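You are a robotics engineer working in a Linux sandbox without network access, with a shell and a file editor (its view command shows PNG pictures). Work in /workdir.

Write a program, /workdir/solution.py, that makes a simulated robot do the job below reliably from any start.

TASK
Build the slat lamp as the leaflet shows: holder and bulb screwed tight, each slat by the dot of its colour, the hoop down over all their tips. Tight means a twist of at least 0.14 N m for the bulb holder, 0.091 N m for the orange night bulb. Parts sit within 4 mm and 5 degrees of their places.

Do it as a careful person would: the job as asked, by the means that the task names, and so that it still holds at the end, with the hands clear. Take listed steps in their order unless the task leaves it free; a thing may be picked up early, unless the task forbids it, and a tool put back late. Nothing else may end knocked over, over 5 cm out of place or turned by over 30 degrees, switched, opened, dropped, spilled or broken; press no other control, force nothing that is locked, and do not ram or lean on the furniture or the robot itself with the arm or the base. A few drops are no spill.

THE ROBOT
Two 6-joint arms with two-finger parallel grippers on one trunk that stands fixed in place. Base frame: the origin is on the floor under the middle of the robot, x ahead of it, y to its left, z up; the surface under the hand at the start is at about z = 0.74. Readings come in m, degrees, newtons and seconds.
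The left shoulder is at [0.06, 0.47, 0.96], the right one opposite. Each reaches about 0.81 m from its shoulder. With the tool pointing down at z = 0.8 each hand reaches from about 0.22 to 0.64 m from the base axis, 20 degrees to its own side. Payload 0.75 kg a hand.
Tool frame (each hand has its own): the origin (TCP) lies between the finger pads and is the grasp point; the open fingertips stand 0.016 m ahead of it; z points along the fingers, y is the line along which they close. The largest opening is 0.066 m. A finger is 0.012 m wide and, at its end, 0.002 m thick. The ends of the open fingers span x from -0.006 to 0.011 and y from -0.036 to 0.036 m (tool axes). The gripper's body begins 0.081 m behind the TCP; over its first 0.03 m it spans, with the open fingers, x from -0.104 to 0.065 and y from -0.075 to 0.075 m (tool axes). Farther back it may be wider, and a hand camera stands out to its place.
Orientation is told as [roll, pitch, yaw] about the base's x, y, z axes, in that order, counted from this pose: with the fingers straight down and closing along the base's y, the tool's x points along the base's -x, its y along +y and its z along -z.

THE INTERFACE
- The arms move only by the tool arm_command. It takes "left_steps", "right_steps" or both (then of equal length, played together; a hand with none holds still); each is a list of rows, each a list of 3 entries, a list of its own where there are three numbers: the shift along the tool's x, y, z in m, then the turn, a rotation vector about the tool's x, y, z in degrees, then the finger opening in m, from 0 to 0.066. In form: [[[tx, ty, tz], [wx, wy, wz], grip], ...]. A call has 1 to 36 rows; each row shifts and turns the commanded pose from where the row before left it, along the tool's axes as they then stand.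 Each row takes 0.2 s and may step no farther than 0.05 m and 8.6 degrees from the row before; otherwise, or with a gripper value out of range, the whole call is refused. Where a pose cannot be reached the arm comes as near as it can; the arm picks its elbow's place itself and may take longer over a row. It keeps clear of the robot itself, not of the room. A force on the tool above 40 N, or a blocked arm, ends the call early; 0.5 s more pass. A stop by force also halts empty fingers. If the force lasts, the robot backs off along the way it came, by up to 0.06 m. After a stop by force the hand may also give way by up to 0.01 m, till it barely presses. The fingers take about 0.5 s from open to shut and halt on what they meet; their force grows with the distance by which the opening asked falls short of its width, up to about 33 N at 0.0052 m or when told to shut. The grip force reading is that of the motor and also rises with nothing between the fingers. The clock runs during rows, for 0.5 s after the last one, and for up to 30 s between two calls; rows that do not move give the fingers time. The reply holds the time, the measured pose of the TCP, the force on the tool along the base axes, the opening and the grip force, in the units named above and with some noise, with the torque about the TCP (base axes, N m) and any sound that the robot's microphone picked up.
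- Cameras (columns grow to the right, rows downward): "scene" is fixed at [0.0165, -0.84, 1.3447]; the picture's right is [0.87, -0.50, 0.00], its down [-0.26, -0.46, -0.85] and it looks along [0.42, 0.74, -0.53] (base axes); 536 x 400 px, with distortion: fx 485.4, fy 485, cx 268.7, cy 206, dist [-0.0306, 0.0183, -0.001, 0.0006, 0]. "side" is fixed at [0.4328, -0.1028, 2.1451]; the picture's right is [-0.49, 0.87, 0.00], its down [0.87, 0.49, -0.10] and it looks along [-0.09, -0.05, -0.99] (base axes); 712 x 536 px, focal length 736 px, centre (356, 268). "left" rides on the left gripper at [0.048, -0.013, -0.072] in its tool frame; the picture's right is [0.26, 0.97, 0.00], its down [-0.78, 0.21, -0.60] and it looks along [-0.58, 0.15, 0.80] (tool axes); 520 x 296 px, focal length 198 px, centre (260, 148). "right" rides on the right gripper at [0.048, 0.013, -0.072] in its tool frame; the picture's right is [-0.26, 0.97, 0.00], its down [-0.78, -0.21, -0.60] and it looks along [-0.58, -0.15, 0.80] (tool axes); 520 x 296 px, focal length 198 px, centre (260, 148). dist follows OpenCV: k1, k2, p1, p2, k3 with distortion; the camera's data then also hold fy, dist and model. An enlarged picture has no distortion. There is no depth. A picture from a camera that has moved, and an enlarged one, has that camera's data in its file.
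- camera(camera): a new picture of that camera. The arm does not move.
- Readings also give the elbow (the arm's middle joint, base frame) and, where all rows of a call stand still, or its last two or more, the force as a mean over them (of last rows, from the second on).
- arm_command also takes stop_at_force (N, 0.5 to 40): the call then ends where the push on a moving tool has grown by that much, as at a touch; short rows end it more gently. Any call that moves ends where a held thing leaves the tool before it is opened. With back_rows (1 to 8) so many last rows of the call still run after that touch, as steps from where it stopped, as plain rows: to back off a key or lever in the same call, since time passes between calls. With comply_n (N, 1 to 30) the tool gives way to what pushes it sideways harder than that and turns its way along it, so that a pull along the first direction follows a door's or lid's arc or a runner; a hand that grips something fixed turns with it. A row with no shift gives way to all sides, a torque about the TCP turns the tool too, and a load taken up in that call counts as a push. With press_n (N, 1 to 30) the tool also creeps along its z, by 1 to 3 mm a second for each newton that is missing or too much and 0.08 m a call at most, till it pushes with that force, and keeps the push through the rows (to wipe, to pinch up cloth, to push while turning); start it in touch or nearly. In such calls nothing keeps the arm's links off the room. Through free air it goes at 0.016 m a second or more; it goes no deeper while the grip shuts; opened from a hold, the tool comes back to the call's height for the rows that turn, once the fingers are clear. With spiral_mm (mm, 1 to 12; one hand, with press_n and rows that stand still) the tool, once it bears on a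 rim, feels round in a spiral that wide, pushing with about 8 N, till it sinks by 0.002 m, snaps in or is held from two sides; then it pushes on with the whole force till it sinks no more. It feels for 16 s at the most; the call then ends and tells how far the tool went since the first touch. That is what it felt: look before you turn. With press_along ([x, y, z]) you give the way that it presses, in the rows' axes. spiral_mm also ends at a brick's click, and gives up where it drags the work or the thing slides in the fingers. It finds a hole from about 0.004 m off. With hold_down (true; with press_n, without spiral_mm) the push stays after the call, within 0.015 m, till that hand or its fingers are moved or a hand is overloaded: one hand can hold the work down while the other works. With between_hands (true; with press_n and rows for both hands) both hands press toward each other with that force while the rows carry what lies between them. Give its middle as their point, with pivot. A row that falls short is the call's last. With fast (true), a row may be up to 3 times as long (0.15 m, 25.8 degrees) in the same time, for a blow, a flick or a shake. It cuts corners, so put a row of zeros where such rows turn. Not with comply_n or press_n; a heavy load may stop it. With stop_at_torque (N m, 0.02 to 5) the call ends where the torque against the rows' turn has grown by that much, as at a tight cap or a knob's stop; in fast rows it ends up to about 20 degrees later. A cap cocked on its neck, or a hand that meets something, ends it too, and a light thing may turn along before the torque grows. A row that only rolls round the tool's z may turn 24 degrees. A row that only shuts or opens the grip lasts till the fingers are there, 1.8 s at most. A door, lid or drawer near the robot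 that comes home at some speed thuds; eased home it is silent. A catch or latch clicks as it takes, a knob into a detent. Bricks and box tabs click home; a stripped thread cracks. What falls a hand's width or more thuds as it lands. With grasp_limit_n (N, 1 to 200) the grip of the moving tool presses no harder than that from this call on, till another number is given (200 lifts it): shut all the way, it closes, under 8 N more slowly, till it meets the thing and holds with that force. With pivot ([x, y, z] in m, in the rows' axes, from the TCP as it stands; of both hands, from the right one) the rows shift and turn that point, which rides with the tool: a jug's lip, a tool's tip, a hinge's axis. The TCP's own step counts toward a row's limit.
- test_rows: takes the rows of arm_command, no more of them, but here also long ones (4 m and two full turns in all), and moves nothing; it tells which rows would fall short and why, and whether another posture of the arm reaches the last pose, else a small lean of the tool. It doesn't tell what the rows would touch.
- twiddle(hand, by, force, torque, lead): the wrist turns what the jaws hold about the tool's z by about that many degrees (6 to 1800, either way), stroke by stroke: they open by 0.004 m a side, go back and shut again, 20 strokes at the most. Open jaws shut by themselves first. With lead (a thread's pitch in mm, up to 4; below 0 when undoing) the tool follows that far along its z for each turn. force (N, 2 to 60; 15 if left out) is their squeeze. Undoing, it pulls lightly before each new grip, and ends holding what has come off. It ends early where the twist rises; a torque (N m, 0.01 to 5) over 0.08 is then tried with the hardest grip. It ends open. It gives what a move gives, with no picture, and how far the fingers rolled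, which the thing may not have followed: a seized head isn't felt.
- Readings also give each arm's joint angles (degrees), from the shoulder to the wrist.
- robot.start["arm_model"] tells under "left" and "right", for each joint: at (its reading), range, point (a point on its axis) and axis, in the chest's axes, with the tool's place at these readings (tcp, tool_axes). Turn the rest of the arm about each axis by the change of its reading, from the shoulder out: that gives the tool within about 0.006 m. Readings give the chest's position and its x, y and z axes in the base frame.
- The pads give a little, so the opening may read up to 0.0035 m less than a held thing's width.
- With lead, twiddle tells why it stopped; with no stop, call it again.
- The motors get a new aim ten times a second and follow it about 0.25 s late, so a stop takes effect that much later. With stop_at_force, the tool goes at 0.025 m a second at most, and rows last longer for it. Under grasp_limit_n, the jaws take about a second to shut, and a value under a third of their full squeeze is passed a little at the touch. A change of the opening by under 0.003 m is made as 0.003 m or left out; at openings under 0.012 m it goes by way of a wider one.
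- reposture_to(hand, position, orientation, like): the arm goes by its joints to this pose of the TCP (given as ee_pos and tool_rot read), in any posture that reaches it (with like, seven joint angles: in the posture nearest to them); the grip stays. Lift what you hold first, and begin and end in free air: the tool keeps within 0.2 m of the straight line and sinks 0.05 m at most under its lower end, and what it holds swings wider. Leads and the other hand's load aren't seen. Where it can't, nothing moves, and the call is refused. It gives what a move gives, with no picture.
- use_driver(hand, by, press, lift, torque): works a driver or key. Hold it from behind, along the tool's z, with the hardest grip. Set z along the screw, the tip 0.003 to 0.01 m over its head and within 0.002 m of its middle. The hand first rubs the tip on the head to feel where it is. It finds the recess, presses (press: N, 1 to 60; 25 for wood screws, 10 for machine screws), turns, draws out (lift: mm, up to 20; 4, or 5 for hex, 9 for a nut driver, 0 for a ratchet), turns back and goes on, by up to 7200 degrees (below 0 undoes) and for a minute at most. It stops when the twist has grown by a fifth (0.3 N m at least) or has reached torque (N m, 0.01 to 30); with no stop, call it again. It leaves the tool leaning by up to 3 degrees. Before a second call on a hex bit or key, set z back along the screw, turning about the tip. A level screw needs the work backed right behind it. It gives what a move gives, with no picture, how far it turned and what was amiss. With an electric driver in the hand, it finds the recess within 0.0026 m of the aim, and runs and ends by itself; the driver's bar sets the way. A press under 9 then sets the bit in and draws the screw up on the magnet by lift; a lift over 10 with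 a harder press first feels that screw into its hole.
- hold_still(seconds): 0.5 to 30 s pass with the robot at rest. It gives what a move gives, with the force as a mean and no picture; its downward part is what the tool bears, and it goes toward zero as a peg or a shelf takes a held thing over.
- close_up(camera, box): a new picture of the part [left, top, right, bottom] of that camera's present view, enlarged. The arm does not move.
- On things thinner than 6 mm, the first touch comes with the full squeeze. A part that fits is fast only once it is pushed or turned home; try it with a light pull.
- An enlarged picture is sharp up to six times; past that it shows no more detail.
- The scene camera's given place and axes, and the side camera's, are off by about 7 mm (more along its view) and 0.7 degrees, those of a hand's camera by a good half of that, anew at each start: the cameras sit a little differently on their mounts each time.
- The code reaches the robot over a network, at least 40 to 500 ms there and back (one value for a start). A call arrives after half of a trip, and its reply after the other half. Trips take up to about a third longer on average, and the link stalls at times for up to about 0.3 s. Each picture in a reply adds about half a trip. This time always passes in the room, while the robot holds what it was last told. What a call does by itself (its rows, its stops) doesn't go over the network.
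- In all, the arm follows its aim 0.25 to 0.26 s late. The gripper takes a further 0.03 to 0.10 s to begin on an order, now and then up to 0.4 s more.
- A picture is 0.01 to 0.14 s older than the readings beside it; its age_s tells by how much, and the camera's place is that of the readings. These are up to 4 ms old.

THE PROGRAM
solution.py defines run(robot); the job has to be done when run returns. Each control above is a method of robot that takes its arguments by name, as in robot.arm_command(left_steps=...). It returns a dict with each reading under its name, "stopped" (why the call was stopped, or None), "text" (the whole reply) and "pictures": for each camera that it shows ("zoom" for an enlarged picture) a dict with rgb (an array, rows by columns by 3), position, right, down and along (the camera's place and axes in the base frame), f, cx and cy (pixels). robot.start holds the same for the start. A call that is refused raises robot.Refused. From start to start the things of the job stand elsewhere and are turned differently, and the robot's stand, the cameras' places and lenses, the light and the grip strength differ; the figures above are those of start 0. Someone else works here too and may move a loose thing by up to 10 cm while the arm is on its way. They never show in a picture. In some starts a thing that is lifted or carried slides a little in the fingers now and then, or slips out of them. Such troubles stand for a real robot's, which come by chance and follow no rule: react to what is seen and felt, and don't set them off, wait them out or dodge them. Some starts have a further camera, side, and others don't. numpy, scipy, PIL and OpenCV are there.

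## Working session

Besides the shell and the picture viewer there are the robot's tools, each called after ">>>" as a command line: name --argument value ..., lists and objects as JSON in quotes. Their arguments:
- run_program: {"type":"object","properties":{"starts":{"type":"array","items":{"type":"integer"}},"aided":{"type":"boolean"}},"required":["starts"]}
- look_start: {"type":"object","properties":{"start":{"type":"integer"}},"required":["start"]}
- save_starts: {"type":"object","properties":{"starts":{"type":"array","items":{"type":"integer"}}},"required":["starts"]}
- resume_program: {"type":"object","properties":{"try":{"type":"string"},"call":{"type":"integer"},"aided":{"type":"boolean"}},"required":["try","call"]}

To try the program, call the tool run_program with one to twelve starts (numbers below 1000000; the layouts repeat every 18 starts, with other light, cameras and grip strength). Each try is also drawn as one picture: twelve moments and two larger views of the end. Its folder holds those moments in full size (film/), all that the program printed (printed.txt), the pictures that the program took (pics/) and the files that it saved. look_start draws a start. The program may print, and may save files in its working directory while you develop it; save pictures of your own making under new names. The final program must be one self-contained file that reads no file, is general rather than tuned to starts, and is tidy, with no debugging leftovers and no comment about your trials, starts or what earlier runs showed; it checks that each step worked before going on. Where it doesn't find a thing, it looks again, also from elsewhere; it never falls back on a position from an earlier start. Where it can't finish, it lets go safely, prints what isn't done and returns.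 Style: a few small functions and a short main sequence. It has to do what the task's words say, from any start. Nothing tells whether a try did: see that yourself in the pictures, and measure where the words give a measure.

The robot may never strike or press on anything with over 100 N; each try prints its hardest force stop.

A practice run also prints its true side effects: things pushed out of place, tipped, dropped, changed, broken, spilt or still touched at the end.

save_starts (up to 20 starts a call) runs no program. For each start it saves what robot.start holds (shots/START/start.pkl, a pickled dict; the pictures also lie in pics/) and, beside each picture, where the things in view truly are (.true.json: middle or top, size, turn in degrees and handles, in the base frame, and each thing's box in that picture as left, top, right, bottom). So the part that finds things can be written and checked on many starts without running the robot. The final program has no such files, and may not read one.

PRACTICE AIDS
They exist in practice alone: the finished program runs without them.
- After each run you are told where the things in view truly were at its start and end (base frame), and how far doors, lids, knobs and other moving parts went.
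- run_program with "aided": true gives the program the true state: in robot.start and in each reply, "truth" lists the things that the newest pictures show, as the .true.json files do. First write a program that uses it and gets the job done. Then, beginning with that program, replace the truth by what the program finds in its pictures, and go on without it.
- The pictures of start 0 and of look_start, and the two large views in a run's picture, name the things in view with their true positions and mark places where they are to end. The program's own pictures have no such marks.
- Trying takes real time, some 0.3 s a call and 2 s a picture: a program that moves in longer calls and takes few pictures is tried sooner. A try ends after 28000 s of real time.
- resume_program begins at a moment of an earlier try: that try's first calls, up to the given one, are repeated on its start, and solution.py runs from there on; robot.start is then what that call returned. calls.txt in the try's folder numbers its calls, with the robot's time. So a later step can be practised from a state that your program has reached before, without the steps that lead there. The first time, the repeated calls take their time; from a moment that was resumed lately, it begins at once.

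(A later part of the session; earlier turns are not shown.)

>>> run_program --starts '[1006,1009,290,296,311,333]' --aided true

```text
start 1006: the program ran to its end; ended at 1684 s after 730 calls; force stops 4, the hardest at 44 N; side effects: none; picture: runs/047_start1006/film.png
truly, at the start (base frame, m): shade slat middle [0.324, -0.345, 0.813], turned -90.0 degrees; shade slat middle [0.278, -0.035, 0.813], turned -90.0 degrees; shade slat middle [0.416, -0.345, 0.813], turned -90.0 degrees; shade slat middle [0.462, -0.035, 0.813], turned -90.0 degrees; shade slat middle [0.37, -0.035, 0.813], turned -90.0 degrees; shade slat middle [0.462, -0.345, 0.813], turned -90.0 degrees; shade slat middle [0.508, -0.035, 0.813], turned -90.0 degrees; shade slat middle [0.278, -0.345, 0.813], turned -90.0 degrees; shade slat middle [0.508, -0.345, 0.813], turned -90.0 degrees; shade slat middle [0.416, -0.035, 0.813], turned -90.0 degrees; shade slat middle [0.324, -0.035, 0.813], turned -90.0 degrees; shade slat middle [0.37, -0.345, 0.813], turned -90.0 degrees; grooved hoop middle [0.357, 0.082, 0.758], turned -43.0 degrees; bulb holder middle [0.324, -0.563, 0.766], turned 9.0 degrees; orange night bulb middle [0.435, -0.393, 0.763], turned -101.0 degrees; slotted lamp base middle [0.405, -0.19, 0.771], turned -90.0 degrees
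truly, at the end (base frame, m): shade slat middle [0.324, -0.345, 0.813], turned -90.0 degrees; shade slat middle [0.447, -0.214, 0.827], turned 59.0 degrees; shade slat middle [0.296, -0.499, 0.753], turned -173.0 degrees; shade slat middle [0.462, -0.035, 0.813], turned -90.0 degrees; shade slat middle [0.429, -0.15, 0.827], turned 149.0 degrees; shade slat middle [0.462, -0.345, 0.813], turned -90.0 degrees; shade slat middle [0.452, -0.19, 0.827], turned -91.0 degrees; shade slat middle [0.447, -0.166, 0.827], turned -61.0 degrees; shade slat middle [0.508, -0.345, 0.813], turned -90.0 degrees; shade slat middle [0.406, -0.14, 0.827], turned 179.0 degrees; shade slat middle [0.382, -0.148, 0.827], turned -151.0 degrees; shade slat middle [0.37, -0.345, 0.813], turned -90.0 degrees; grooved hoop middle [0.357, 0.082, 0.758], turned -43.0 degrees; bulb holder middle [0.405, -0.19, 0.8], turned 0.0 degrees; orange night bulb middle [0.405, -0.19, 0.832], turned 53.0 degrees; slotted lamp base middle [0.405, -0.19, 0.771], turned -91.0 degrees
Giving up, as the slat cannot be reached. Not done: put in slat 7, put in slat 8, put in s 681

start 1009: the program ran to its end; ended at 2275 s after 1060 calls; force stops 0; side effects: none; picture: runs/047_start1009/film.png
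truly, at the start (base frame, m): shade slat middle [0.324, -0.295, 0.813], turned -90.0 degrees; shade slat middle [0.278, 0.015, 0.813], turned -90.0 degrees; shade slat middle [0.416, -0.295, 0.813], turned -90.0 degrees; shade slat middle [0.462, 0.015, 0.813], turned -90.0 degrees; shade slat middle [0.37, 0.015, 0.813], turned -90.0 degrees; shade slat middle [0.462, -0.295, 0.813], turned -90.0 degrees; shade slat middle [0.508, 0.015, 0.813], turned -90.0 degrees; shade slat middle [0.278, -0.295, 0.813], turned -90.0 degrees; shade slat middle [0.508, -0.295, 0.813], turned -90.0 degrees; shade slat middle [0.416, 0.015, 0.813], turned -90.0 degrees; shade slat middle [0.324, 0.015, 0.813], turned -90.0 degrees; shade slat middle [0.37, -0.295, 0.813], turned -90.0 degrees; grooved hoop middle [0.394, 0.231, 0.758], turned -36.0 degrees; bulb holder middle [0.307, -0.352, 0.766], turned 23.0 degrees; orange night bulb middle [0.447, -0.474, 0.763], turned -120.0 degrees; slotted lamp base middle [0.405, -0.14, 0.771], turned -90.0 degrees
truly, at the end (base frame, m): shade slat middle [0.358, -0.141, 0.827], turned -91.0 degrees; shade slat middle [0.364, -0.165, 0.827], turned -61.0 degrees; shade slat middle [0.382, -0.182, 0.827], turned 150.0 degrees; shade slat middle [0.364, -0.117, 0.827], turned -121.0 degrees; shade slat middle [0.43, -0.099, 0.827], turned 150.0 degrees; shade slat middle [0.406, -0.092, 0.827], turned -180.0 degrees; shade slat middle [0.454, -0.14, 0.827], turned -91.0 degrees; shade slat middle [0.447, -0.116, 0.827], turned -60.0 degrees; shade slat middle [0.43, -0.182, 0.827], turned 30.0 degrees; shade slat middle [0.447, -0.165, 0.827], turned -120.0 degrees; shade slat middle [0.382, -0.099, 0.827], turned -150.0 degrees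; shade slat middle [0.406, -0.189, 0.827], turned 179.0 degrees; grooved hoop middle [0.406, -0.14, 0.887], turned 51.0 degrees; bulb holder middle [0.406, -0.141, 0.8], turned -5.0 degrees; orange night bulb middle [0.406, -0.141, 0.832], turned 78.0 degrees; slotted lamp base middle [0.406, -0.141, 0.771], turned -90.0 degrees
The lamp is built. 1060

start 290: the program ran to its end; ended at 2493 s after 1046 calls; force stops 0; side effects: none; picture: runs/047_start290/film.png
truly, at the start (base frame, m): shade slat middle [0.324, -0.295, 0.813], turned -90.0 degrees; shade slat middle [0.278, 0.015, 0.813], turned -90.0 degrees; shade slat middle [0.416, -0.295, 0.813], turned -90.0 degrees; shade slat middle [0.462, 0.015, 0.813], turned -90.0 degrees; shade slat middle [0.37, 0.015, 0.813], turned -90.0 degrees; shade slat middle [0.462, -0.295, 0.813], turned -90.0 degrees; shade slat middle [0.508, 0.015, 0.813], turned -90.0 degrees; shade slat middle [0.278, -0.295, 0.813], turned -90.0 degrees; shade slat middle [0.508, -0.295, 0.813], turned -90.0 degrees; shade slat middle [0.416, 0.015, 0.813], turned -90.0 degrees; shade slat middle [0.324, 0.015, 0.813], turned -90.0 degrees; shade slat middle [0.37, -0.295, 0.813], turned -90.0 degrees; grooved hoop middle [0.414, 0.126, 0.758], turned 60.0 degrees; bulb holder middle [0.359, -0.503, 0.766], turned -145.0 degrees; orange night bulb middle [0.453, -0.369, 0.763], turned -1.0 degrees; slotted lamp base middle [0.405, -0.14, 0.771], turned -90.0 degrees
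truly, at the end (base frame, m): shade slat middle [0.357, -0.139, 0.827], turned -91.0 degrees; shade slat middle [0.363, -0.163, 0.827], turned 119.0 degrees; shade slat middle [0.381, -0.181, 0.827], turned 150.0 degrees; shade slat middle [0.447, -0.116, 0.827], turned -61.0 degrees; shade slat middle [0.473, -0.198, 0.767], turned -41.0 degrees; shade slat middle [0.446, -0.165, 0.827], turned -121.0 degrees; shade slat middle [0.448, -0.02, 0.753], turned 80.0 degrees; shade slat middle [0.364, -0.115, 0.827], turned -121.0 degrees; shade slat middle [0.43, -0.098, 0.827], turned -31.0 degrees; shade slat middle [0.406, -0.091, 0.827], turned -1.0 degrees; shade slat middle [0.382, -0.098, 0.827], turned -151.0 degrees; shade slat middle [0.405, -0.188, 0.827], turned 179.0 degrees; grooved hoop middle [0.405, -0.138, 0.887], turned 86.0 degrees; bulb holder middle [0.405, -0.14, 0.8], turned -24.0 degrees; orange night bulb middle [0.405, -0.14, 0.832], turned 175.0 degrees; slotted lamp base middle [0.405, -0.14, 0.771], turned -91.0 degrees
The lamp is built. 1046

start 296: the program ran to its end; ended at 2292 s after 1095 calls; force stops 0; side effects: slat is still touched; picture: runs/047_start296/film.png
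truly, at the start (base frame, m): shade slat middle [0.324, -0.195, 0.813], turned -90.0 degrees; shade slat middle [0.278, 0.115, 0.813], turned -90.0 degrees; shade slat middle [0.416, -0.195, 0.813], turned -90.0 degrees; shade slat middle [0.462, 0.115, 0.813], turned -90.0 degrees; shade slat middle [0.37, 0.115, 0.813], turned -90.0 degrees; shade slat middle [0.462, -0.195, 0.813], turned -90.0 degrees; shade slat middle [0.508, 0.115, 0.813], turned -90.0 degrees; shade slat middle [0.278, -0.195, 0.813], turned -90.0 degrees; shade slat middle [0.508, -0.195, 0.813], turned -90.0 degrees; shade slat middle [0.416, 0.115, 0.813], turned -90.0 degrees; shade slat middle [0.324, 0.115, 0.813], turned -90.0 degrees; shade slat middle [0.37, -0.195, 0.813], turned -90.0 degrees; grooved hoop middle [0.377, 0.267, 0.758], turned -79.0 degrees; bulb holder middle [0.403, -0.249, 0.766], turned 61.0 degrees; orange night bulb middle [0.438, -0.413, 0.763], turned -140.0 degrees; slotted lamp base middle [0.405, -0.04, 0.771], turned -90.0 degrees
truly, at the end (base frame, m): shade slat middle [0.429, -0.082, 0.827], turned -151.0 degrees; shade slat middle [0.447, -0.065, 0.827], turned -121.0 degrees; shade slat middle [0.381, -0.081, 0.827], turned 149.0 degrees; shade slat middle [0.447, -0.016, 0.827], turned 119.0 degrees; shade slat middle [0.43, 0.001, 0.827], turned -31.0 degrees; shade slat middle [0.363, -0.064, 0.827], turned -61.0 degrees; shade slat middle [0.382, 0.001, 0.827], turned 29.0 degrees; shade slat middle [0.405, -0.088, 0.827], turned 179.0 degrees; shade slat middle [0.357, -0.04, 0.827], turned -91.0 degrees; shade slat middle [0.406, 0.008, 0.827], turned -1.0 degrees; shade slat middle [0.453, -0.04, 0.827], turned -92.0 degrees; shade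 slat middle [0.109, -0.064, 0.1], turned -63.0 degrees; grooved hoop middle [0.406, -0.041, 0.887], turned 161.0 degrees; bulb holder middle [0.405, -0.04, 0.8], turned -12.0 degrees; orange night bulb middle [0.405, -0.04, 0.832], turned -118.0 degrees
The lamp is built. 1095

start 311: the program ran to its end; ended at 1451 s after 697 calls; force stops 0; side effects: none; picture: runs/047_start311/film.png
truly, at the start (base frame, m): shade slat middle [0.424, -0.345, 0.813], turned -90.0 degrees; shade slat middle [0.378, -0.035, 0.813], turned -90.0 degrees; shade slat middle [0.516, -0.345, 0.813], turned -90.0 degrees; shade slat middle [0.562, -0.035, 0.813], turned -90.0 degrees; shade slat middle [0.47, -0.035, 0.813], turned -90.0 degrees; shade slat middle [0.562, -0.345, 0.813], turned -90.0 degrees; shade slat middle [0.608, -0.035, 0.813], turned -90.0 degrees; shade slat middle [0.378, -0.345, 0.813], turned -90.0 degrees; shade slat middle [0.608, -0.345, 0.813], turned -90.0 degrees; shade slat middle [0.516, -0.035, 0.813], turned -90.0 degrees; shade slat middle [0.424, -0.035, 0.813], turned -90.0 degrees; shade slat middle [0.47, -0.345, 0.813], turned -90.0 degrees; grooved hoop middle [0.533, 0.185, 0.758], turned 121.0 degrees; bulb holder middle [0.483, -0.513, 0.766], turned 177.0 degrees; orange night bulb middle [0.576, -0.458, 0.763], turned 96.0 degrees; slotted lamp base middle [0.505, -0.19, 0.771], turned -90.0 degrees
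truly, at the end (base frame, m): shade slat middle [0.426, -0.345, 0.813], turned -90.0 degrees; shade slat middle [0.377, -0.035, 0.813], turned -90.0 degrees; shade slat middle [0.395, -0.501, 0.753], turned 61.0 degrees; shade slat middle [0.561, -0.035, 0.813], turned -90.0 degrees; shade slat middle [0.53, -0.148, 0.827], turned 150.0 degrees; shade slat middle [0.505, -0.145, 0.827], turned 180.0 degrees; shade slat middle [0.553, -0.191, 0.827], turned -90.0 degrees; shade slat middle [0.547, -0.167, 0.827], turned -60.0 degrees; shade slat middle [0.61, -0.345, 0.813], turned -90.0 degrees; shade slat middle [0.547, -0.215, 0.827], turned 60.0 degrees; shade slat middle [0.481, -0.149, 0.827], turned -150.0 degrees; shade slat middle [0.472, -0.345, 0.813], turned -90.0 degrees; grooved hoop middle [0.533, 0.185, 0.758], turned 121.0 degrees; bulb holder middle [0.505, -0.191, 0.8], turned 153.0 degrees; orange night bulb middle [0.505, -0.191, 0.832], turned 31.0 degrees
Giving up, as the slat cannot be reached. Not done: put in slat 7, put in slat 8, put in s 686

start 333: the program ran to its end; ended at 2088 s after 965 calls; force stops 0; side effects: none; picture: runs/047_start333/film.png
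truly, at the start (base frame, m): shade slat middle [0.374, -0.345, 0.813], turned -90.0 degrees; shade slat middle [0.328, -0.035, 0.813], turned -90.0 degrees; shade slat middle [0.466, -0.345, 0.813], turned -90.0 degrees; shade slat middle [0.512, -0.035, 0.813], turned -90.0 degrees; shade slat middle [0.42, -0.035, 0.813], turned -90.0 degrees; shade slat middle [0.512, -0.345, 0.813], turned -90.0 degrees; shade slat middle [0.558, -0.035, 0.813], turned -90.0 degrees; shade slat middle [0.328, -0.345, 0.813], turned -90.0 degrees; shade slat middle [0.558, -0.345, 0.813], turned -90.0 degrees; shade slat middle [0.466, -0.035, 0.813], turned -90.0 degrees; shade slat middle [0.374, -0.035, 0.813], turned -90.0 degrees; shade slat middle [0.42, -0.345, 0.813], turned -90.0 degrees; grooved hoop middle [0.466, 0.109, 0.758], turned -131.0 degrees; bulb holder middle [0.405, -0.53, 0.766], turned -112.0 degrees; orange night bulb middle [0.549, -0.601, 0.752], turned 110.0 degrees; slotted lamp base middle [0.455, -0.19, 0.771], turned -90.0 degrees
truly, at the end (base frame, m): shade slat middle [0.406, -0.19, 0.827], turned -90.0 degrees; shade slat middle [0.412, -0.213, 0.827], turned 120.0 degrees; shade slat middle [0.43, -0.23, 0.827], turned 150.0 degrees; shade slat middle [0.412, -0.166, 0.827], turned -121.0 degrees; shade slat middle [0.37, -0.075, 0.753], turned -93.0 degrees; shade slat middle [0.454, -0.142, 0.827], turned 180.0 degrees; shade slat middle [0.502, -0.189, 0.827], turned -90.0 degrees; shade slat middle [0.496, -0.166, 0.827], turned 120.0 degrees; shade slat middle [0.478, -0.231, 0.827], turned -150.0 degrees; shade slat middle [0.495, -0.214, 0.827], turned -121.0 degrees; shade slat middle [0.43, -0.148, 0.827], turned -151.0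 degrees; shade slat middle [0.382, -0.284, 0.757], turned -127.0 degrees; grooved hoop middle [0.455, -0.189, 0.887], turned 101.0 degrees; bulb holder middle [0.453, -0.19, 0.8], turned -160.0 degrees; orange night bulb middle [0.453, -0.19, 0.832], turned 98.0 degrees; slotted lamp base middle [0.453, -0.19, 0.771], turned -90.0 degrees
The lamp is built. 965
```

```bash
cd /workdir; for s in 1006 311; do echo == $s; grep -v "^    \(low\|desc\)" runs/047_start$s/trace.txt | cut -c1-420 | head -70; done
```

```text
== 1006

@89 locate hoop patch [5 303] exam@92 #13 c0.80 [-0.1 -0.2 -0.9 -0.5 -0.4 -0.3] -> [-48 272 -23] [-0.00 0.01 1.00]
@98 locate bulb patch [44 -293] exam@101 #18 c0.67 [-0.6 -0.1 -0.1 -0.1 0.4 0.3] -> [30 -203 -18] [-0.98 0.18 0.01]
@108 locate holder patch [-36 -293] exam@110 #23 c0.73 [1.3 -1.2 0.2 0.4 0.2 0.1] ev[0.03 -0.00] ev[-0.00 0.06] ev[-0.06 -0.00] ev[-0.00 0.02] -> [-81 -373 -15] [-0.99 -0.15 0.00]
 [400.2 -189.7 781.0] gbrygbrygbry byrgbrgyybrgboc 115

@115 take holder cream [-81 -373 -15] r cost 15 lean -55 w30 ->[0 0 6] #24 c0.67 [-0.0 -0.3 0.2 -0.6 -0.0 0.0]
    own #25 c0.70 [0.7 0.1 -1.3 0.1 0.2 -0.0]
 screw 1080 deg, med 0.05 [0.11 0.03 0.06 0.08 0.04 0.14 0.21 0.28]
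 PUSH lamp [-10.7 -2.4 0.0 0.0 -0.0 0.0] plan 4s
@254 take bulb orange [30 -203 -17] r cost 32 lean -75 w13 ->[-15 -336 -17] #26 c0.68 [0.1 4.3 -10.6 -0.4 -0.0 -0.0]
    own #27 c0.66 [0.9 -0.0 5.6 -0.3 -1.9 0.0]
@275 take bulb orange [-30 -310 -17] r cost 11 lean -55 w26 ->[0 0 25] #28 c0.03 [0.0 0.0 0.0 0.0 -0.0 -0.0]Mishap: the bulb is not where it was.
 exam@280 #29 c0.02 [0.0 0.0 0.0 0.0 -0.0 -0.0]
@290 locate bulb patch [-28 -313] exam@292 #35 c0.28 [-0.0 0.0 0.0 0.0 0.0 0.0] #38 c0.62 [1.8 1.0 -1.5 0.5 -0.1 0.0] exam@298 #39 c0.63 [-1.9 -0.0 -1.0 -0.5 3.1 0.9] -> [-105 -317 -18] [-0.40 0.92 0.00] again [-105.5 -317.5 -17.4] [1.00 -0.02 0.00]
@304 take bulb orange [-105 -317 -17] r cost 14 lean -65 w26 ->[0 0 25] #40 c0.67 [-0.4 -0.2 -0.1 -0.2 0.2 -0.0]
    watch dots6/0.1 dots9/0.2 #41 c0.53 [4.7 -2.0 -2.5 -0.6 -2.9 0.2] #42 c0.70 [-13.2 -5.2 3.2 0.9 4.0 0.3]
 screw 588 deg, med 0.03 [0.05 -0.01 0.00 0.02 0.08 0.15 0.17 0.23]
@409 take slat green [102 156 33] r cost 9 lean 15 w3 ->[48 -0 -16] #43 c0.86 [0.3 1.5 0.0 2.0 -0.1 0.6]
    own #44 c0.83 [-0.1 -0.1 0.3 -0.1 0.3 0.2]
@435 take slat blue [-127 -155 33] r cost 10 lean -0 w3 ->[42 24 -16] #46 c0.87 [0.4 0.5 0.0 1.7 -0.1 0.5]
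    own #47 c0.84 [-0.1 -0.3 0.4 -0.1 0.3 0.3]
@460 take slat yellow [-127 156 32] r cost 10 lean 5 w3 ->[42 -24 -16] #49 c0.88 [-0.5 -0.6 -0.0 -1.8 -0.1 0.0]
 exam@472 #50 c0.07 [0.0 -0.0 -0.0 -0.0 -0.0 0.0]
@481 locate slat patch [-92 22] fallen#51 1 5s exam@491 #52 c0.86 [0.1 1.4 -0.1 0.5 0.2 -0.8] tip0.34 tip0.40 -> [-69 68 -14] [0.95 0.19 0.23] again [-69.1 67.9 -13.9] [0.05 -0.97 0.23]
@496 take slat yellow [-69 68 -14] r cost 9 lean -78 w18 ->spare [-0 -16 37] 78 #53 c0.89 [-0.1 0.0 0.4 0.0 -0.0 0.0]
@509 take slat yellow [-81 189 238] l cost 49 lean -42 w3 ->spare [4 0 3] 138 #54 c0.92 [0.2 -0.9 -0.5 -1.0 -0.1 1.0]
@521 take slat yellow [-79 189 236] r cost 8 lean 10 w3 ->[42 -24 -16] #55 c0.87 [0.0 -0.2 0.1 0.1 0.5 2.2]
    own #56 c0.87 [-0.0 1.2 0.5 0.6 -0.3 0.2]
@551 take slat red [-35 155 33] r cost 9 lean 5 w3 ->[24 42 -16] #58 c0.86 [-0.3 -0.9 -0.0 -2.3 0.0 0.1]
    own #59 c0.85 [1.1 0.2 0.6 0.1 -0.7 0.5]
@577 take slat yellow [11 154 33] r cost 10 lean 5 w3 ->[0 48 -16] #61 c0.89 [-0.3 -1.6 -0.0 -2.4 0.1 0.0]
    own #62 c0.86 [1.4 0.1 0.5 0.0 -0.6 0.5]
@602 take slat green [-80 155 32] r cost 8 lean 5 w3 ->[-24 42 -16] #64 c0.84 [-0.6 -0.3 -0.0 -1.9 -0.1 0.3]
    own #65 c0.83 [0.6 0.1 0.5 0.0 -0.3 0.5]
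@627 take slat green [11 -155 32] r cost 8 lean 5 w3 ->[-24 -42 -16] #67 c0.85 [0.5 -1.9 0.0 -2.7 0.4 0.4]
 exam@641 #68 c0.03 [-0.0 0.0 0.0 -0.0 -0.0 0.0]
@650 locate slat patch [-3 -91] fallen#69 1 3s exam@663 #70 c0.83 [-0.6 0.3 0.1 0.2 0.2 1.7] tip0.27 tip0.07 -> [-56 -148 -12] [0.10 -0.99 0.00] again [-55.9 -147.5 -12.4] [-0.03 -1.00 0.00]
@669 take slat green [-56 -148 -12] r cost 8 lean -54 w18 ->spare [-0 -13 30] 126 #71 c0.82 [0.4 -0.1 -0.1 -0.0 -0.0 0.0]
LOST the slat cannot be reached
Giving up, as the slat cannot be reached. Not done: put in slat 7, put in slat 8, put in slat 9, put in slat 10, put in slat 11, put in slat 12, put on the hoop, clear the hands.

@681 set_down  !find_route@681: there is no free way for the right arm
Mishap: there is no free way for the right arm.

@682 set_down  !find_route@682: there is no free way for the right arm
Mishap: there is no free way for the right arm.

@683 set_down  !find_route@683: there is no free way for the right arm
Mishap: there is no free way for the right arm.

@684 set_down route 5s   [stopped at call 694 arm_command stopped in row 3 (right hand): the force on the tool passed its limit at 44 N (the readings are from after the stop); the commanded pose is now the measured one ]
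Mishap: the right arm stopped in row 3 (right hand): the force on the tool passed its limit at 44 N (the readings are from after the stop); the commanded pose is now the measured one.

@695 set_down   [stopped at call 702 arm_command stopped in row 3 (right hand): the force on the tool passed its limit at 42 N (the readings are from after the stop); the commanded pose is now the measured one ]
Mishap: the right arm stopped in row 3 (right hand): the force on the tool passed its limit at 42 N (the readings are from after the stop); the commanded pose is now the measured one.

@703 set_down   [stopped at call 710 arm_command stopped in row 3 (right hand): the force on the tool passed its limit at 40 N (the readings are from after the stop); the commanded pose is now the measured one ]
Mishap: the right arm stopped in row 3 (right hand): the force on the tool passed its limit at 40 N (the readings are from after the stop); the commanded pose is now the measured one.

@711 set_down   [stopped at call 718 arm_command stopped in row 3 (right hand): the force on the tool passed its limit at 40 N (the readings are from after the stop); the commanded pose is now the measured one ]
Mishap: the right arm stopped in row 3 (right hand): the force on the tool passed its limit at 40 N (the readings are from after the stop); the commanded pose is now the measured one.

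@719 set_down
maxrss 252 cpu 150
== 311

@89 locate hoop patch [3 293] exam@92 #13 c0.72 [-0.1 0.3 -0.7 -0.5 0.2 0.0] -> [29 375 -23] [0.00 0.01 1.00]
@96 locate bulb patch [41 -298] exam@99 #18 c0.73 [-1.1 -0.5 -0.5 -0.8 0.8 2.0] -> [70 -268 -18] [1.00 0.09 0.01]
@104 locate holder patch [-39 -298] exam@106 #23 c0.79 [-0.4 0.1 0.2 -0.2 0.1 0.8] ev[0.24 -0.00] ev[-0.00 0.01] ev[0.14 -0.00] ev[-0.00 -0.05] -> [-23 -323 -15] [1.00 -0.04 0.00]
 [505.0 -190.9 781.0] gbrygbrygbry byrgbrgyybrgboc 111

@111 take holder cream [-23 -323 -15] r cost 10 lean 55 w30 ->[-0 0 6] #24 c0.81 [0.3 -0.1 -0.2 -0.1 0.1 -0.0]
    own #25 c0.82 [-0.8 0.2 1.4 0.2 0.4 -0.0]
 screw 1116 deg, med 0.05 [0.06 0.08 0.04 0.11 0.06 0.11 0.25 0.29]
 PUSH lamp [10.8 2.2 -0.0 -0.0 0.0 0.0] plan 4s
@257 take bulb orange [70 -268 -18] r cost 23 lean 85 w26 ->[-59 -310 -17] #26 c0.66 [-0.2 1.2 -11.2 0.6 -0.1 0.0]
 exam@271 #27 c0.10 [0.0 -0.0 0.0 -0.0 0.0 0.0] #31 c0.72 [-1.3 -0.9 -0.1 -0.8 1.1 0.2] exam@277 #32 c0.74 [0.8 -0.3 -0.2 0.1 -0.5 0.6] again [-18.4 -300.9 -17.9] [1.00 -0.01 0.00]
@283 take bulb orange [-18 -301 -18] r cost 12 lean 55 w26 ->[0 0 25] #33 c0.66 [-0.7 0.2 -0.0 0.1 0.2 -0.0]
    watch dots9/0.1 dots5/0.3 #34 c0.54 [0.8 7.7 1.6 2.5 -1.4 0.3] #35 c0.70 [2.0 3.8 -1.3 -2.3 1.5 -0.5]
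 screw 564 deg, med 0.04 [0.02 0.01 0.05 0.03 0.08 0.08 0.21 0.25]
@386 take slat green [103 155 33] r cost 34 lean 45 w18 ->[48 -0 -16] #36 c0.91 [0.4 0.8 -0.1 -1.3 0.5 -0.1]
    watch dots10/0.2 dots7/0.1 #37 c0.86 [0.2 -7.4 -0.0 -3.1 -0.0 0.9]
@421 take slat blue [-127 -155 33] r cost 9 lean 5 w3 ->[42 24 -16] #39 c0.88 [0.4 -1.4 0.0 -1.7 0.3 0.8]
    own #40 c0.86 [0.3 -0.2 0.3 0.0 -0.4 0.3]
@447 take slat yellow [11 154 32] r cost 14 lean 20 w3 ->[42 -24 -16] #42 c0.91 [0.8 -1.7 0.1 -2.0 0.5 0.3]
 exam@460 #43 c0.00 [-0.0 0.0 0.0 0.0 -0.0 -0.0]
@471 locate slat patch [61 70] fallen#44 1 4s exam@483 #45 c0.87 [-0.2 0.2 0.1 -0.5 -0.0 -1.1] tip0.45 tip0.33 -> [4 139 -12] [0.39 0.89 0.25] again [4.5 138.9 -12.3] [-0.05 -0.97 0.25]
@488 take slat yellow [4 139 -12] r cost 8 lean 90 w18 ->spare [-0 -15 41] 90 #46 c0.86 [0.6 -0.2 -0.4 0.1 -0.3 0.1]
@501 take slat yellow [-184 192 238] l cost 50 lean -30 w3 ->spare [2 0 3] 150 #47 c0.87 [1.0 -0.9 0.2 -1.3 -0.2 1.9]
@515 take slat yellow [-186 191 242] r cost 8 lean 15 w3 ->[42 -24 -16] #48 c0.35 [0.0 -0.0 0.0 -0.0 -0.0 -0.0]Mishap: the slat is not where it was.

@523 take slat yellow [-186 192 236] r cost 7 lean 10 w3 ->[42 -24 -16] #49 c0.89 [-0.8 0.5 0.9 0.1 0.7 2.1]
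    own #50 c0.89 [-0.2 0.2 0.4 0.0 0.2 0.4]
@558 take slat red [-35 155 33] r cost 10 lean 10 w3 ->[24 42 -16] #52 c0.88 [0.2 -1.4 0.0 -2.0 0.2 0.1]
    own #53 c0.86 [1.9 -0.2 0.5 0.0 -1.3 0.5]
@582 take slat yellow [56 -156 32] r cost 9 lean 5 w3 ->[-0 48 -16] #55 c0.86 [0.9 -1.9 0.0 -2.2 0.5 0.2]
    own #56 c0.85 [-0.7 -0.1 0.4 0.1 -0.2 0.5]
@610 take slat green [-81 155 32] r cost 11 lean 5 w3 ->[-24 42 -16] #58 c0.87 [-0.3 0.4 0.0 1.7 -0.2 -0.5]
    own #59 c0.83 [-1.1 0.2 0.4 0.0 0.8 0.6]
@636 take slat green [10 -156 33] r cost 8 lean 5 w3 ->[-24 -42 -16] #61 c0.83 [0.7 -2.1 0.0 -2.3 0.4 0.4]
 exam@649 #62 c0.01 [0.0 0.0 -0.0 -0.0 -0.0 0.0]
@658 locate slat patch [36 -158] fallen#63 1 3s exam@668 #64 c0.85 [-0.4 0.2 0.1 0.0 0.2 4.9] tip0.23 tip0.21 -> [-29 -119 -18] [-0.86 0.49 -0.14] again [-29.3 -118.7 -18.0] [-0.23 -0.96 -0.14]
@674 take slat green [-29 -119 -18] r cost 10 lean 66 w18 ->spare [-0 -17 37] 114 #65 c0.84 [0.5 -0.3 -0.8 -0.2 -0.1 0.0]
LOST the slat cannot be reached
Giving up, as the slat cannot be reached. Not done: put in slat 7, put in slat 8, put in slat 9, put in slat 10, put in slat 11, put in slat 12, put on the hoop, clear the hands.

@686 set_down
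maxrss 321 cpu 81
```

```bash
cd /workdir && for s in 290 296 333 1009; do echo == $s; grep -E "DROP|LOST|locate slat|Mishap|\[slip|\[twist|screw |spare|set_down" runs/047_start$s/trace.txt | sed -E 's/^    (low|desc).*(DROP|\[slip|\[twist|Mishap)/ \2/' | cut -c1-260 ; done; ls runs/047_start1006 runs/047_start311
```

```text
== 290
 [twist 1092 g11 dw-0.6 dp0.1 [0.16 0.18 0.29] ]
 screw 1092 deg, med 0.05 [0.04 0.10 0.10 0.10 0.12 0.16 0.18 0.29]
 Mishap: dropped.
 [twist 624 g15 dw-0.6 dp1.0 [0.24 0.12 0.24] ]
 screw 624 deg, med 0.07 [0.08 0.15 0.16 0.14 0.08 0.24 0.12 0.24]
 Mishap: dropped.
@436 locate slat patch [107 85] fallen#37 1 4s exam@446 #38 c0.86 [-0.1 -0.2 0.1 -0.4 0.2 -0.2] tip0.11 tip0.10 -> [43 119 -28] [-0.98 0.20 0.01] again [43.5 119.4 -28.3] [0.05 -1.00 0.01]
LOST the slat cannot be reached
 Mishap: dropped.
@569 locate slat patch [-4 156] fallen#50 1 3s exam@582 #51 c0.88 [0.5 -0.3 -0.1 -0.3 -0.2 1.9] -> [-19 159 46] [-0.31 -0.00 0.95] again [-18.8 158.7 46.1] [-0.00 -0.31 0.95]
 Mishap: the fingers missed the slat.
 Mishap: the fingers missed the slat.
 Mishap: the fingers missed the slat.
 Mishap: the fingers missed the slat.
 Mishap: the fingers missed the slat.
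 Mishap: the slat did not go all the way down.
 Mishap: dropped.
@822 locate slat patch [76 -19] fallen#77 0 3s patch [61 45] fallen#78 0 3s patch [12 -76] fallen#79 0 3s patch [193 85] fallen#80 0 3s patch [-47 34] fallen#81 0 3s patch [201 -144] fallen#82 0 3s patch [-75 -155] fallen#83 1 3s exam@899 #84 c0.11 [0.0 0.0 0.
LOST not found
== 296
 Mishap: dropped.
 [twist 1092 g14 dw-0.4 dp2.9 [0.15 0.15 0.29] ]
 screw 1092 deg, med 0.06 [0.10 0.05 0.04 0.12 0.10 0.15 0.15 0.29]
 [twist 648 g21 dw0.0 dp2.1 [0.17 0.41] ]
 screw 648 deg, med 0.06 [0.12 0.06 0.07 0.20 0.07 0.14 0.17 0.41]
 Mishap: dropped.
@464 locate slat patch [67 80] fallen#41 1 4s exam@475 #42 c0.85 [0.4 1.5 0.3 0.9 -0.1 4.0] tip0.34 tip0.09 -> [30 155 -12] [-0.21 0.98 0.00] again [29.9 154.8 -12.2] [-0.03 -1.00 0.00]
@481 take slat blue [30 155 -12] l cost 9 lean -66 w18 ->spare [-0 -17 111] 66 #43 c0.87 [-0.0 -0.8 0.0 -0.4 0.1 -0.2]
@495 take slat blue [-67 32 238] r cost 46 lean -90 w3 ->spare [-9 0 59] 90 #44 c0.88 [-1.5 -0.5 -0.7 -0.4 0.3 -2.1]
 Mishap: the slat did not go all the way down.
 Mishap: the slat did not go all the way down.
 Mishap: dropped.
@690 locate slat patch [16 93] fallen#61 1 3s exam@699 #62 c0.85 [0.3 0.4 0.8 0.1 -0.2 -6.2] tip0.38 tip0.33 -> [95 72 -28] [0.44 -0.90 0.00] again [95.1 71.9 -28.5] [0.04 -1.00 0.00]
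@703 take slat green [95 72 -29] l cost 15 lean 54 w18 ->spare [-0 -17 35] 126 #63 c0.71 [0.4 -0.5 2.5 -0.8 -0.1 0.5]
 Mishap: the slat did not go all the way down.
 Mishap: dropped.
@881 locate slat patch [-83 -49] fallen#79 0 1s patch [-48 23] fallen#80 0 1s patch [-25 -129] fallen#81 0 1s patch [31 30] fallen#82 1 1s exam@926 #83 c0.24 [-0.0 0.0 0.0 0.0 0.0 0.0] patch [-77 -230] fallen#84 0 0s patch [-74 110] fallen#85 0 0s patch [92 -9
LOST not found
== 333
 Mishap: dropped.
 [twist 1140 g14 dw-0.2 dp6.3 [0.23 0.23 0.22 0.38] ]
 screw 1140 deg, med 0.07 [0.09 0.18 0.10 0.28 0.23 0.23 0.22 0.38]
 [slip 804 g14 dw-4.6 dp6.0 [0.07 0.14 0.01] ]
 screw 804 deg, med 0.05 [0.13 0.08 0.16 0.01 0.10 0.07 0.14 0.01]
 Mishap: dropped.
@546 locate slat patch [-33 117] fallen#55 0 4s patch [0 63] fallen#56 0 3s patch [-127 185] fallen#57 0 3s patch [112 118] fallen#58 0 3s patch [41 268] fallen#59 0 3s patch [-70 -27] fallen#60 0 3s patch [51 -54] fallen#61 0 3s patch [-41 328] fallen#62 0 3s
LOST not found
 Mishap: dropped.
@751 locate slat patch [9 -103] fallen#75 1 3s exam@763 #76 c0.84 [-1.1 0.6 0.9 0.3 0.6 1.2] tip0.05 tip0.32 -> [-69 -96 -25] [-0.81 0.59 0.00] again [-68.8 -96.1 -24.3] [0.44 -0.90 0.00]
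LOST the slat cannot be reached
 Mishap: dropped.
@879 take slat yellow [-71 -34 63] r cost 11 lean -0 w3 ->[-42 -24 -16] #88 c0.22 [0.0 0.0 0.0 0.0 -0.0 -0.0]Mishap: the slat is not where it was.
== 1009
 Mishap: dropped.
 [twist 1104 g12 dw-0.7 dp5.2 [0.06 0.23 0.14 0.32] ]
 screw 1104 deg, med 0.06 [0.08 0.00 0.09 0.07 0.06 0.23 0.14 0.32]
 [twist 564 g11 dw0.1 dp2.2 [0.19 0.22 0.26] ]
 screw 564 deg, med 0.04 [0.03 0.00 0.02 0.08 0.10 0.19 0.22 0.26]
 Mishap: dropped.
@425 take slat green [63 21 73] r cost 8 lean -0 w3 ->[48 0 -16] #41 c0.41 [-0.0 0.0 0.0 0.0 -0.0 -0.0]Mishap: the slat is not where it was.
@436 take slat green [66 21 70] r cost 8 lean -0 w3 ->[48 0 -16] #43 c0.29 [-0.0 0.0 0.0 0.0 -0.0 0.0]Mishap: the slat is not where it was.
@447 take slat green [69 21 63] r cost 8 lean 10 w3 ->[48 0 -16] #45 c0.36 [0.0 -0.0 0.0 -0.0 -0.0 -0.0]Mishap: the slat is not where it was.
@459 take slat green [69 22 60] r cost 8 lean -0 w3 ->[48 0 -16] #47 c0.09 [0.0 -0.0 0.0 -0.0 0.0 -0.0]Mishap: the slat is not where it was.
 Mishap: the slat did not go all the way down.
 Mishap: dropped.
@633 locate slat patch [45 84] fallen#64 1 4s exam@645 #65 c0.54 [0.3 0.8 0.5 0.1 -0.0 3.0] tip0.01 tip0.34 -> [6 61 2] [-0.86 -0.51 0.00] again [5.7 60.7 1.6] [-0.04 -1.00 0.00]
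@650 take slat yellow [6 61 2] r cost 10 lean 90 w18 ->spare [-0 -15 15] 90 #66 c0.84 [0.1 -0.2 -0.3 -0.1 0.2 -0.1]
 Mishap: dropped.
@800 locate slat patch [46 -68] fallen#81 0 3s patch [22 -35] fallen#82 1 3s exam@820 #83 c0.31 [-0.0 0.0 0.0 0.0 0.0 0.0] tip-0.14 tip0.00 patch [-33 16] fallen#84 0 2s patch [73 -221] fallen#85 0 2s patch [66 46] fallen#86 0 3s patch [225 -132] fallen#87 0 2
@892 take slat red [-4 -123 -13] r cost 9 lean 78 w18 ->spare [-0 -15 67] 78 #90 c0.88 [1.1 -0.1 0.8 -0.0 -0.3 -0.0]
@905 take slat red [-73 134 233] l cost 48 lean 90 w3 ->spare [-9 0 15] 90 #91 c0.89 [0.0 0.4 -1.2 0.1 0.2 -1.4]
runs/047_start1006:
calls.txt
ck_find_base.pkl
ck_find_parts.pkl
ck_put_in_slat0.pkl
ck_put_in_slat1.pkl
ck_put_in_slat11.pkl
ck_put_in_slat2.pkl
ck_put_in_slat3.pkl
ck_put_in_slat4.pkl
ck_screw_inbulb.pkl
ck_screw_inholder.pkl
ck_unreach11.pkl
ck_withdraw.pkl
film
film.png
log.pkl
out.pkl
pics
printed.txt
solution.py
trace.txt

runs/047_start311:
calls.txt
ck_find_base.pkl
ck_find_parts.pkl
ck_put_in_slat0.pkl
ck_put_in_slat1.pkl
ck_put_in_slat11.pkl
ck_put_in_slat2.pkl
ck_put_in_slat3.pkl
ck_put_in_slat4.pkl
ck_screw_inbulb.pkl
ck_screw_inholder.pkl
ck_unreach11.pkl
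ck_withdraw.pkl
film
film.png
log.pkl
out.pkl
pics
printed.txt
solution.py
trace.txt
```

```bash
cd /workdir && cat src/50_moves.py; cat src/25_room.py
```

```text
# ---------------------------------------------------------------- choosing how to move a thing

Grasp = namedtuple("Grasp", "tool cost width opening")  # tool: the tool's frame in the thing's
Move = namedtuple("Move", "cost arm source grasp target entry", defaults=[0])


def pinch(point, axes):
    """The tool frame that has the middle of the fingers' ends at a point."""
    return pose(point - axes @ np.array([3, 0, 9]) * MM, axes)


def slat_grasps():
    """Near the tip: by the faces, best with a lean at which the hand's camera sees the foot, or by the edges."""
    grasps = []
    for lean, flip in itertools.product(range(-70, 71, 5), (0, 180)):
        cost = abs(lean + 5) / 12 + 3 * (not -15 <= lean <= 10)
        for depth in (6, 12):
            tool = pinch(Z * (SLAT[2] - depth * MM), downward(flip * DEG, lean * DEG))
            grasps.append(Grasp(tool, cost + (depth < 10), SLAT[1], 13 * MM))
        tool = pinch(Z * (SLAT[2] - 13 * MM), downward((flip + 90) * DEG, lean * DEG))
        grasps.append(Grasp(tool, cost + 12, SLAT[0], 24 * MM))
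    return grasps


def spare_grasps():
    """Anywhere along a slat, by the faces or, with no more of the fingers than gets down beside it, by the edges."""
    grasps, heights = [], (12, 38, 62, 86, 110)
    for height, lean, side, flip in itertools.product(heights, range(42, 181, 12), (-1, 1), range(0, 360, 90)):
        axes, width = downward(flip * DEG, side * lean * DEG), SLAT[int(flip % 180 == 0)]
        short = np.sign(axes[1, 2].round(3)) * (7 * abs(axes[1, 2]) + 5 * abs(axes[1, 0]) - 1) * MM * Y
        if lean < 140 or height < 20:
            cost = 4 + abs(lean - 90) / 25 + abs(height - 55) / 20
            grasps.append(Grasp(pinch(height * MM * Z - short, axes), cost, width, width + 9 * MM))
    return grasps


def round_grasps(heights, width, extra=0):
    """Across a round body at heights on its axis, with the hand tipped from its top end by any angle."""
    grasps = []
    for height, tip, flip, spin in itertools.product(heights, range(35, 140, 10), (0, 1), range(-36, 37, 9)):
        axes = about(2, spin * DEG) @ downward(flip * np.pi, (1 - 2 * flip) * tip * DEG)
        short = (1 + abs(spin) / 12) * MM * (axes[:, 2] * [1, 1, 0])  # keeps the lower finger off the mat
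        cost = abs(spin) / 12 + abs(tip - 55) / 30 + abs(height - heights[0]) / 8 + extra
        grasps.append(Grasp(pinch(height * MM * Z - short, axes), cost, width, width + 10 * MM))
    return grasps


def hoop_grasps():
    """By the wall, with one finger inside; higher up if the hand leans so far that this finger would meet the ring."""
    grasps = []
    for lean, flip in itertools.product(range(-60, 61, 10), (0, 180)):
        tool = pinch(np.array([0, 48.5, max(9, 5 + abs(lean) / 7.5)]) * MM, downward(flip * DEG, lean * DEG))
        grasps.append(Grasp(tool, (lean / 25) ** 2, 22 * MM, 34 * MM))
    return grasps


def likenesses(name, frame):
    """The frames in which a part takes up the same room in the same way."""
    if name == "slat":
        return frame @ pose(axes=about(2, np.array([0, np.pi])))
    if abs(frame[2, 2]) > 0.8:
        return frame @ pose(axes=about(2, np.arange(24) * 15 * DEG))
    return pose(frame[:3, 3], pointing(frame[:3, 2]))[None]


def awkwardness(arm, tools, opening, things):
    """What speaks against the hand going straight down to each of these frames; infinite where it cannot."""
    both = np.stack([tools, shifted(tools, LIFT * Z)])
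    possible = arm.reaches(both).all(0) & (tools[..., 2, 2] < -0.3)
    cost = np.full(possible.shape, np.inf)
    if possible.any():
        q = arm.solve(both[:, possible])
        gap = gaps(arm, q.reshape(-1, 6), things, hand_balls(opening)).reshape(2, -1).min(0) / MM
        strain = np.maximum(0, 25 * DEG - q[1, :, 2]) * 8 + np.maximum(0, 25 * DEG - q[0, :, 4]) * 8
        tightness = np.where(gap > -1, 20 / (abs(gap) + 2) + 20 * (gap < 0), np.inf)
        cost[possible] = tightness + strain + 0.2 * abs(q[0, :, 3:]) @ [1, 0, 1]
    return cost


def grasp_costs(frames, choices, things):
    """Half the cost of a move, for each of the thing's frames and each choice of arm and grasp."""
    costs = np.zeros((len(frames), len(choices)))
    for arm, opening in {(arm, grasp.opening) for arm, grasp in choices}:
        alike = [k for k, choice in enumerate(choices) if choice[0] is arm and choice[1].opening == opening]
        tools = frames[:, None] @ np.array([choices[k][1].tool for k in alike])
        costs[:, alike] = awkwardness(arm, tools, opening, things)
    return costs + [(grasp.cost + (arm.side == "left") + 6) / 2 for arm, grasp in choices]


def whims(thing, choices):
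    """Costs by chance that grow with each failure, so that other grasps get their turn."""
    return thing.tries * np.random.default_rng(thing.tries).random(len(choices))


def plan_move(arms, thing, target, things, rests=np.zeros((0, 4, 4))):
    """The first move of the least awkward way to the target, by way of the rests if that helps."""
    others = [other for other in things if other is not thing]
    sources, targets = likenesses(thing.name, thing.frame), likenesses(thing.name, target)
    choices = list(itertools.product(arms, KINDS[thing.name].grasps))
    costs = grasp_costs(np.r_[sources, targets], choices, others) + whims(thing, choices)
    useful = np.union1d(*(np.argsort(part.min(0))[:100] for part in np.split(costs, [len(sources)])))
    if len(rests):
        choices = [choices[k] for k in useful]
        costs = np.r_[costs[:, useful], grasp_costs(rests, choices, others)]
    frames = np.r_[sources, targets, rests]
    steps = np.array([(row + costs).min(1) for row in costs])
    to_go = dijkstra(steps, indices=len(sources) + np.arange(len(targets)), min_only=True)
    totals = (steps + to_go)[:len(sources), len(sources):]
    start, end = np.add(np.unravel_index(totals.argmin(), totals.shape), (0, len(sources)))
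    arm, grasp = choices[(costs[start] + costs[end]).argmin()]
    return Move(totals.min(), arm, frames[start], grasp, frames[end])


def plan_pickup(arms, slat, things):
    """The least awkward way to get hold of a slat at all. The move has no target: the slat has to change hands."""
    choices = list(itertools.product(arms, KINDS["slat"].grasps + spare_grasps()))
    others = [other for other in things if other is not slat]
    costs = grasp_costs(slat.frame[None], choices, others)[0] + whims(slat, choices)
    arm, grasp = choices[costs.argmin()]
    return Move(costs.min(), arm, slat.frame, grasp, None)


def plan_handover(giver, taker, target, things):
    """The move that takes a slat from the other hand: on to the target if it can, else with the tip left free."""
    attitudes = Rotation.random(3000, random_state=giver.load.tries).as_matrix()
    frames = pose([0.32, 0, 1.02], attitudes) @ pose(-Z * SLAT / 2)

    def strain(arm, tool):
        inward = (frames @ tool)[:, 1, 2] * -np.sign(arm.shoulder[1, 3])
        return np.where(inward > 0.2, awkwardness(arm, frames @ tool, 0, []) + 10 * (inward - 0.7) ** 2, np.inf)

    frames = frames[np.isfinite(strain(giver, inverse(giver.hold)))]
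    giving, hand = strain(giver, inverse(giver.hold)), place_balls(inverse(giver.hold), hand_balls(WIDE / 2))
    grasps, targets = KINDS["slat"].grasps, likenesses("slat", target)
    costs = grasp_costs(targets, [(taker, grasp) for grasp in grasps], things)
    moves = [Move(costs[j, k], taker, None, grasps[k], targets[j]) for j, k in np.argwhere(np.isfinite(costs))]
    moves += [Move(40 + grasp.cost, taker, None, grasp, None) for grasp in spare_grasps()
              if grasp.width < 5 * MM and grasp.tool[2, 3] < 0.07]
    best = Move(np.inf, taker, None, None, None)
    for move in sorted(moves, key=lambda move: move.cost):
        balls = place_balls(move.grasp.tool, hand_balls(move.grasp.opening))
        if move.cost < best.cost and (cdist(balls[:, :3], hand[:, :3]) - balls[:, 3:] - hand[:, 3]).min() > 15 * MM:
            costs = move.cost + giving + strain(taker, move.grasp.tool)
            best = min(best, move._replace(cost=costs.min(), source=frames[costs.argmin()]), key=lambda move: move.cost)
    return best


def slot_frame(slot):
    """The frame of a slat in a slot, in the lamp's frame."""
    return pose(SLOT_RING * heading(SLOT_ANGLES[slot]) - SLOT_DEPTH * Z, about(2, SLOT_ANGLES[slot] + np.pi / 2))


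# Per part: its box, the ways to take it, and how far it enters what takes it.
Kind = namedtuple("Kind", "size grasps entry")
KINDS = {"slat": Kind(SLAT, slat_grasps(), SLOT_DEPTH),
         "holder": Kind(np.array([29.5, 29.5, 38]) * MM, round_grasps((22, 30, 10), 29.5 * MM), 3.5 * MM),
         "bulb": Kind(np.array([25.5, 25.5, 60]) * MM,
                      round_grasps((38, 45), 25.5 * MM) + round_grasps((11,), 13 * MM, 3), 13.4 * MM),
         "hoop": Kind(np.array([119, 119, 15]) * MM, hoop_grasps(), 10 * MM)}


# ---------------------------------------------------------------- keeping clear of things

class Thing:
    """Something that takes up room: a box of this size that stands on the origin of its frame."""

    def __init__(self, name, frame, size, colour=None):
        self.name, self.frame, self.size, self.colour = name, frame, np.array(size, float), colour
        self.on_lamp = self.in_doubt = False
        self.move, self.tries = None, 0  # the move that it is on, and how often that has been tried

    def distances(self, points):
        outside = abs((points - self.middle) @ self.frame[:3, :3]) - self.size / 2
        return np.linalg.norm(np.maximum(outside, 0), axis=-1) + np.minimum(outside.max(-1), 0)

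    @property
    def middle(self):
        return place(self.frame, Z * self.size / 2)

    @property
    def upright(self):
        return self.frame[2, 2] > 0.95

    @property
    def corners(self):
        return place(self.frame, np.array(list(itertools.product((-0.5, 0.5), (-0.5, 0.5), (0, 1)))) * self.size)

    @cached_property
    def balls(self):
        """Balls that fill it, as rows of x, y, z and radius in its own frame."""
        radius = max(self.size.min() / 2, 3 * MM)
        room = np.maximum(self.size / 2 - radius, 0)
        centres = itertools.product(*(np.linspace(-r, r, int(np.ceil(r / radius)) + 1) for r in room))
        return np.array([(x, y, z + self.size[2] / 2, radius) for x, y, z in centres])


CLUTTER = Thing("whatever else lies about", pose([0.6, 0, TABLE_Z - 0.2]), (2, 3, 0.28))


def place_balls(frame, balls):
    return np.c_[place(frame, balls[:, :3]), balls[:, 3]]


def beam(start, end, width):
    return Thing("arm", pose(start, pointing(end - start)), (width, width, np.linalg.norm(end - start)))


def hand_balls(opening):
    """Balls that fill a gripper, as rows of x, y, z and radius in the tool's frame."""
    balls = [(0, y, -88, 24) for y in range(-60, 61, 20)] + [(x, 0, -118, 29) for x in (-88, -62, -36)]
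    balls += [(53, y, -84, 17) for y in (-24, -8, 8, 24)] + [(36, 0, -108, 24), (0, 0, -125, 36)]
    balls += [(0, 0, z, 45) for z in (-165, -200)]
    for z, side in itertools.product((15, 11, 6, 0, -7, -15, -25, -37, -50, -64), (-1, 1)):
        half_width, outer, radius = (np.interp(z, (-55, -15, 16), along)
                                     for along in ((28, 16, 6), (27, 14, 2), (10, 6, 1)))
        y = side * (opening / MM / 2 + outer - radius)
        balls += [(2 + x * (half_width - radius), y, z, radius) for x in (-1, 0, 1)]
    return np.array(balls) * MM


def gaps(arm, q, things, balls):
    """How far the arm, with these balls at its tool, is from the nearest thing at each set of joint angles."""
    elbow, wrist, tool = links(arm.shoulder, q + arm.errors[:6])
    forearm = wrist[:, None] + np.linspace(0.15, 1, 6)[:, None] * (elbow - wrist)[:, None]
    centres = np.concatenate([balls[:, :3] @ np.swapaxes(tool[:, :3, :3], 1, 2) + tool[:, None, :3, 3], forearm], 1)
    radii = np.broadcast_to(np.r_[balls[:, 3], [0.04] * 6], centres.shape[:2])
    result = np.full(radii.shape, 0.05)
    for thing in things:
        extent = abs(thing.frame[:3, :3]) @ thing.size / 2
        near = (abs(centres - thing.middle) - extent).max(-1) < radii + 0.05
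        result[near] = np.minimum(result[near], thing.distances(centres[near]) - radii[near])
    return result.min(1, initial=0.05)


def waypoints(arm, start, end, count):
    """Joint angles at random round the way between two sets of them, most of them higher up."""
    random = arm.random
    ends = arm.tool(np.array([start, end]))[random.integers(2, size=count)]
    shifts = random.normal(0, 0.03, (count, 3)) + random.uniform(0, 0.16, (count, 1)) * Z
    lifted = shifted(ends, shifts)
    between = start + random.uniform(-0.2, 1.2, (count, 1)).clip(0, 1) * (end - start)
    between += random.normal(0, np.array([5, 6, 14, 8, 12, 10]) * DEG, (count, 6))
    between[:, 1] -= random.uniform(0, 25 * DEG, count)
    between = between.clip(JOINT_LOW + DEG, JOINT_HIGH - DEG)
    return np.r_[arm.solve(lifted[arm.reaches(lifted)]), between[arm.reaches(arm.tool(between))]]


def find_route(arm, end, things, balls, needed):
    """Corners of a way to the joint angles end, clear of the things; if it is badly needed, a narrow one will do."""
    ends = np.array([arm.goal, end])
    end_gaps, end_heights = gaps(arm, ends, things, balls), gaps(arm, ends, [CLUTTER], balls)
    end_places = arm.tool(ends)[:, :3, 3]

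    def clear(q, margin):
        away = np.linalg.norm(arm.tool(q)[:, None, :3, 3] - end_places, axis=2)
        return ((gaps(arm, q, things, balls) > np.minimum(margin, (end_gaps - 1.5 * MM + 0.2 * away).min(1)))
                & (gaps(arm, q, [CLUTTER], balls) > np.minimum(0, (end_heights - 10 * MM + 0.3 * away).min(1))))

    for margin, count in ((22 * MM, 60), (16 * MM, 120), (11 * MM, 6), (11 * MM, 250), (4 * MM, 6))[:4 + needed]:
        nodes = np.r_[arm.trail, waypoints(arm, *ends, count)]
        nodes = np.r_[ends, nodes[clear(nodes, margin)]]
        lengths = np.linalg.norm((nodes[:, None] - nodes) * [0.55, 0.55, 0.4, 0.25, 0.3, 0.15], axis=2)
        costs, proven = lengths + 0.08, set()
        for _ in range(3 * count + 200):
            total, before = dijkstra(costs, indices=0, return_predecessors=True)
            if np.isinf(total[1]):
                break
            chain = [1]
            while chain[0]:
                chain.insert(0, before[chain[0]])
            for a, b in set(zip(chain, chain[1:])) - proven:
                if not clear(np.linspace(nodes[a], nodes[b], int(lengths[a, b] / (8 * MM)) + 3), margin).all():
                    costs[a, b] = costs[b, a] = 0
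                    break
                proven.add((a, b))
            else:
                return nodes[chain[1:]]
    raise NoWay(f"there is no free way for the {arm.side} arm")


def fixtures(board):
    """What stands still round the lamp's base: table, mat, the robot's plate, racks, stand and leaflet."""
    def block(name, x, y, z, size, tip=0.0):
        return Thing(name, board @ pose([x, y, z - DISC_Z], about(1, tip)), size)

    return [Thing("table", pose([0.6, 0, TABLE_Z - 0.2]), (2, 3, 0.2)),
            Thing("robot's plate", pose([-0.1, 0, TABLE_Z]), (0.62, 1.3, 0.1)),
            *(Thing("shoulder", pose([0.06, y, TABLE_Z]), (0.14, 0.14, 0.26)) for y in (-0.47, 0.47)),
            block("mat", -0.015, 0, TABLE_Z, (0.32, 0.76, MAT_Z - TABLE_Z)),
            block("plate", 0, 0, MAT_Z, (0.15, 0.15, 0.02)),
            block("disc", 0, 0, MAT_Z, (0.125, 0.125, DISC_Z - MAT_Z)),
            block("rack", -0.012, 0.155, MAT_Z, (0.28, 0.032, RACK_Z - MAT_Z)),
            block("rack", -0.012, -0.155, MAT_Z, (0.28, 0.032, RACK_Z - MAT_Z)),
            block("stand", 0.0495, -0.3, MAT_Z, (0.028, 0.028, RACK_Z - MAT_Z)),
            block("leaflet", 0.208, 0, TABLE_Z - 0.023, (0.1, 0.45, 0.31), 27 * DEG)]
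```

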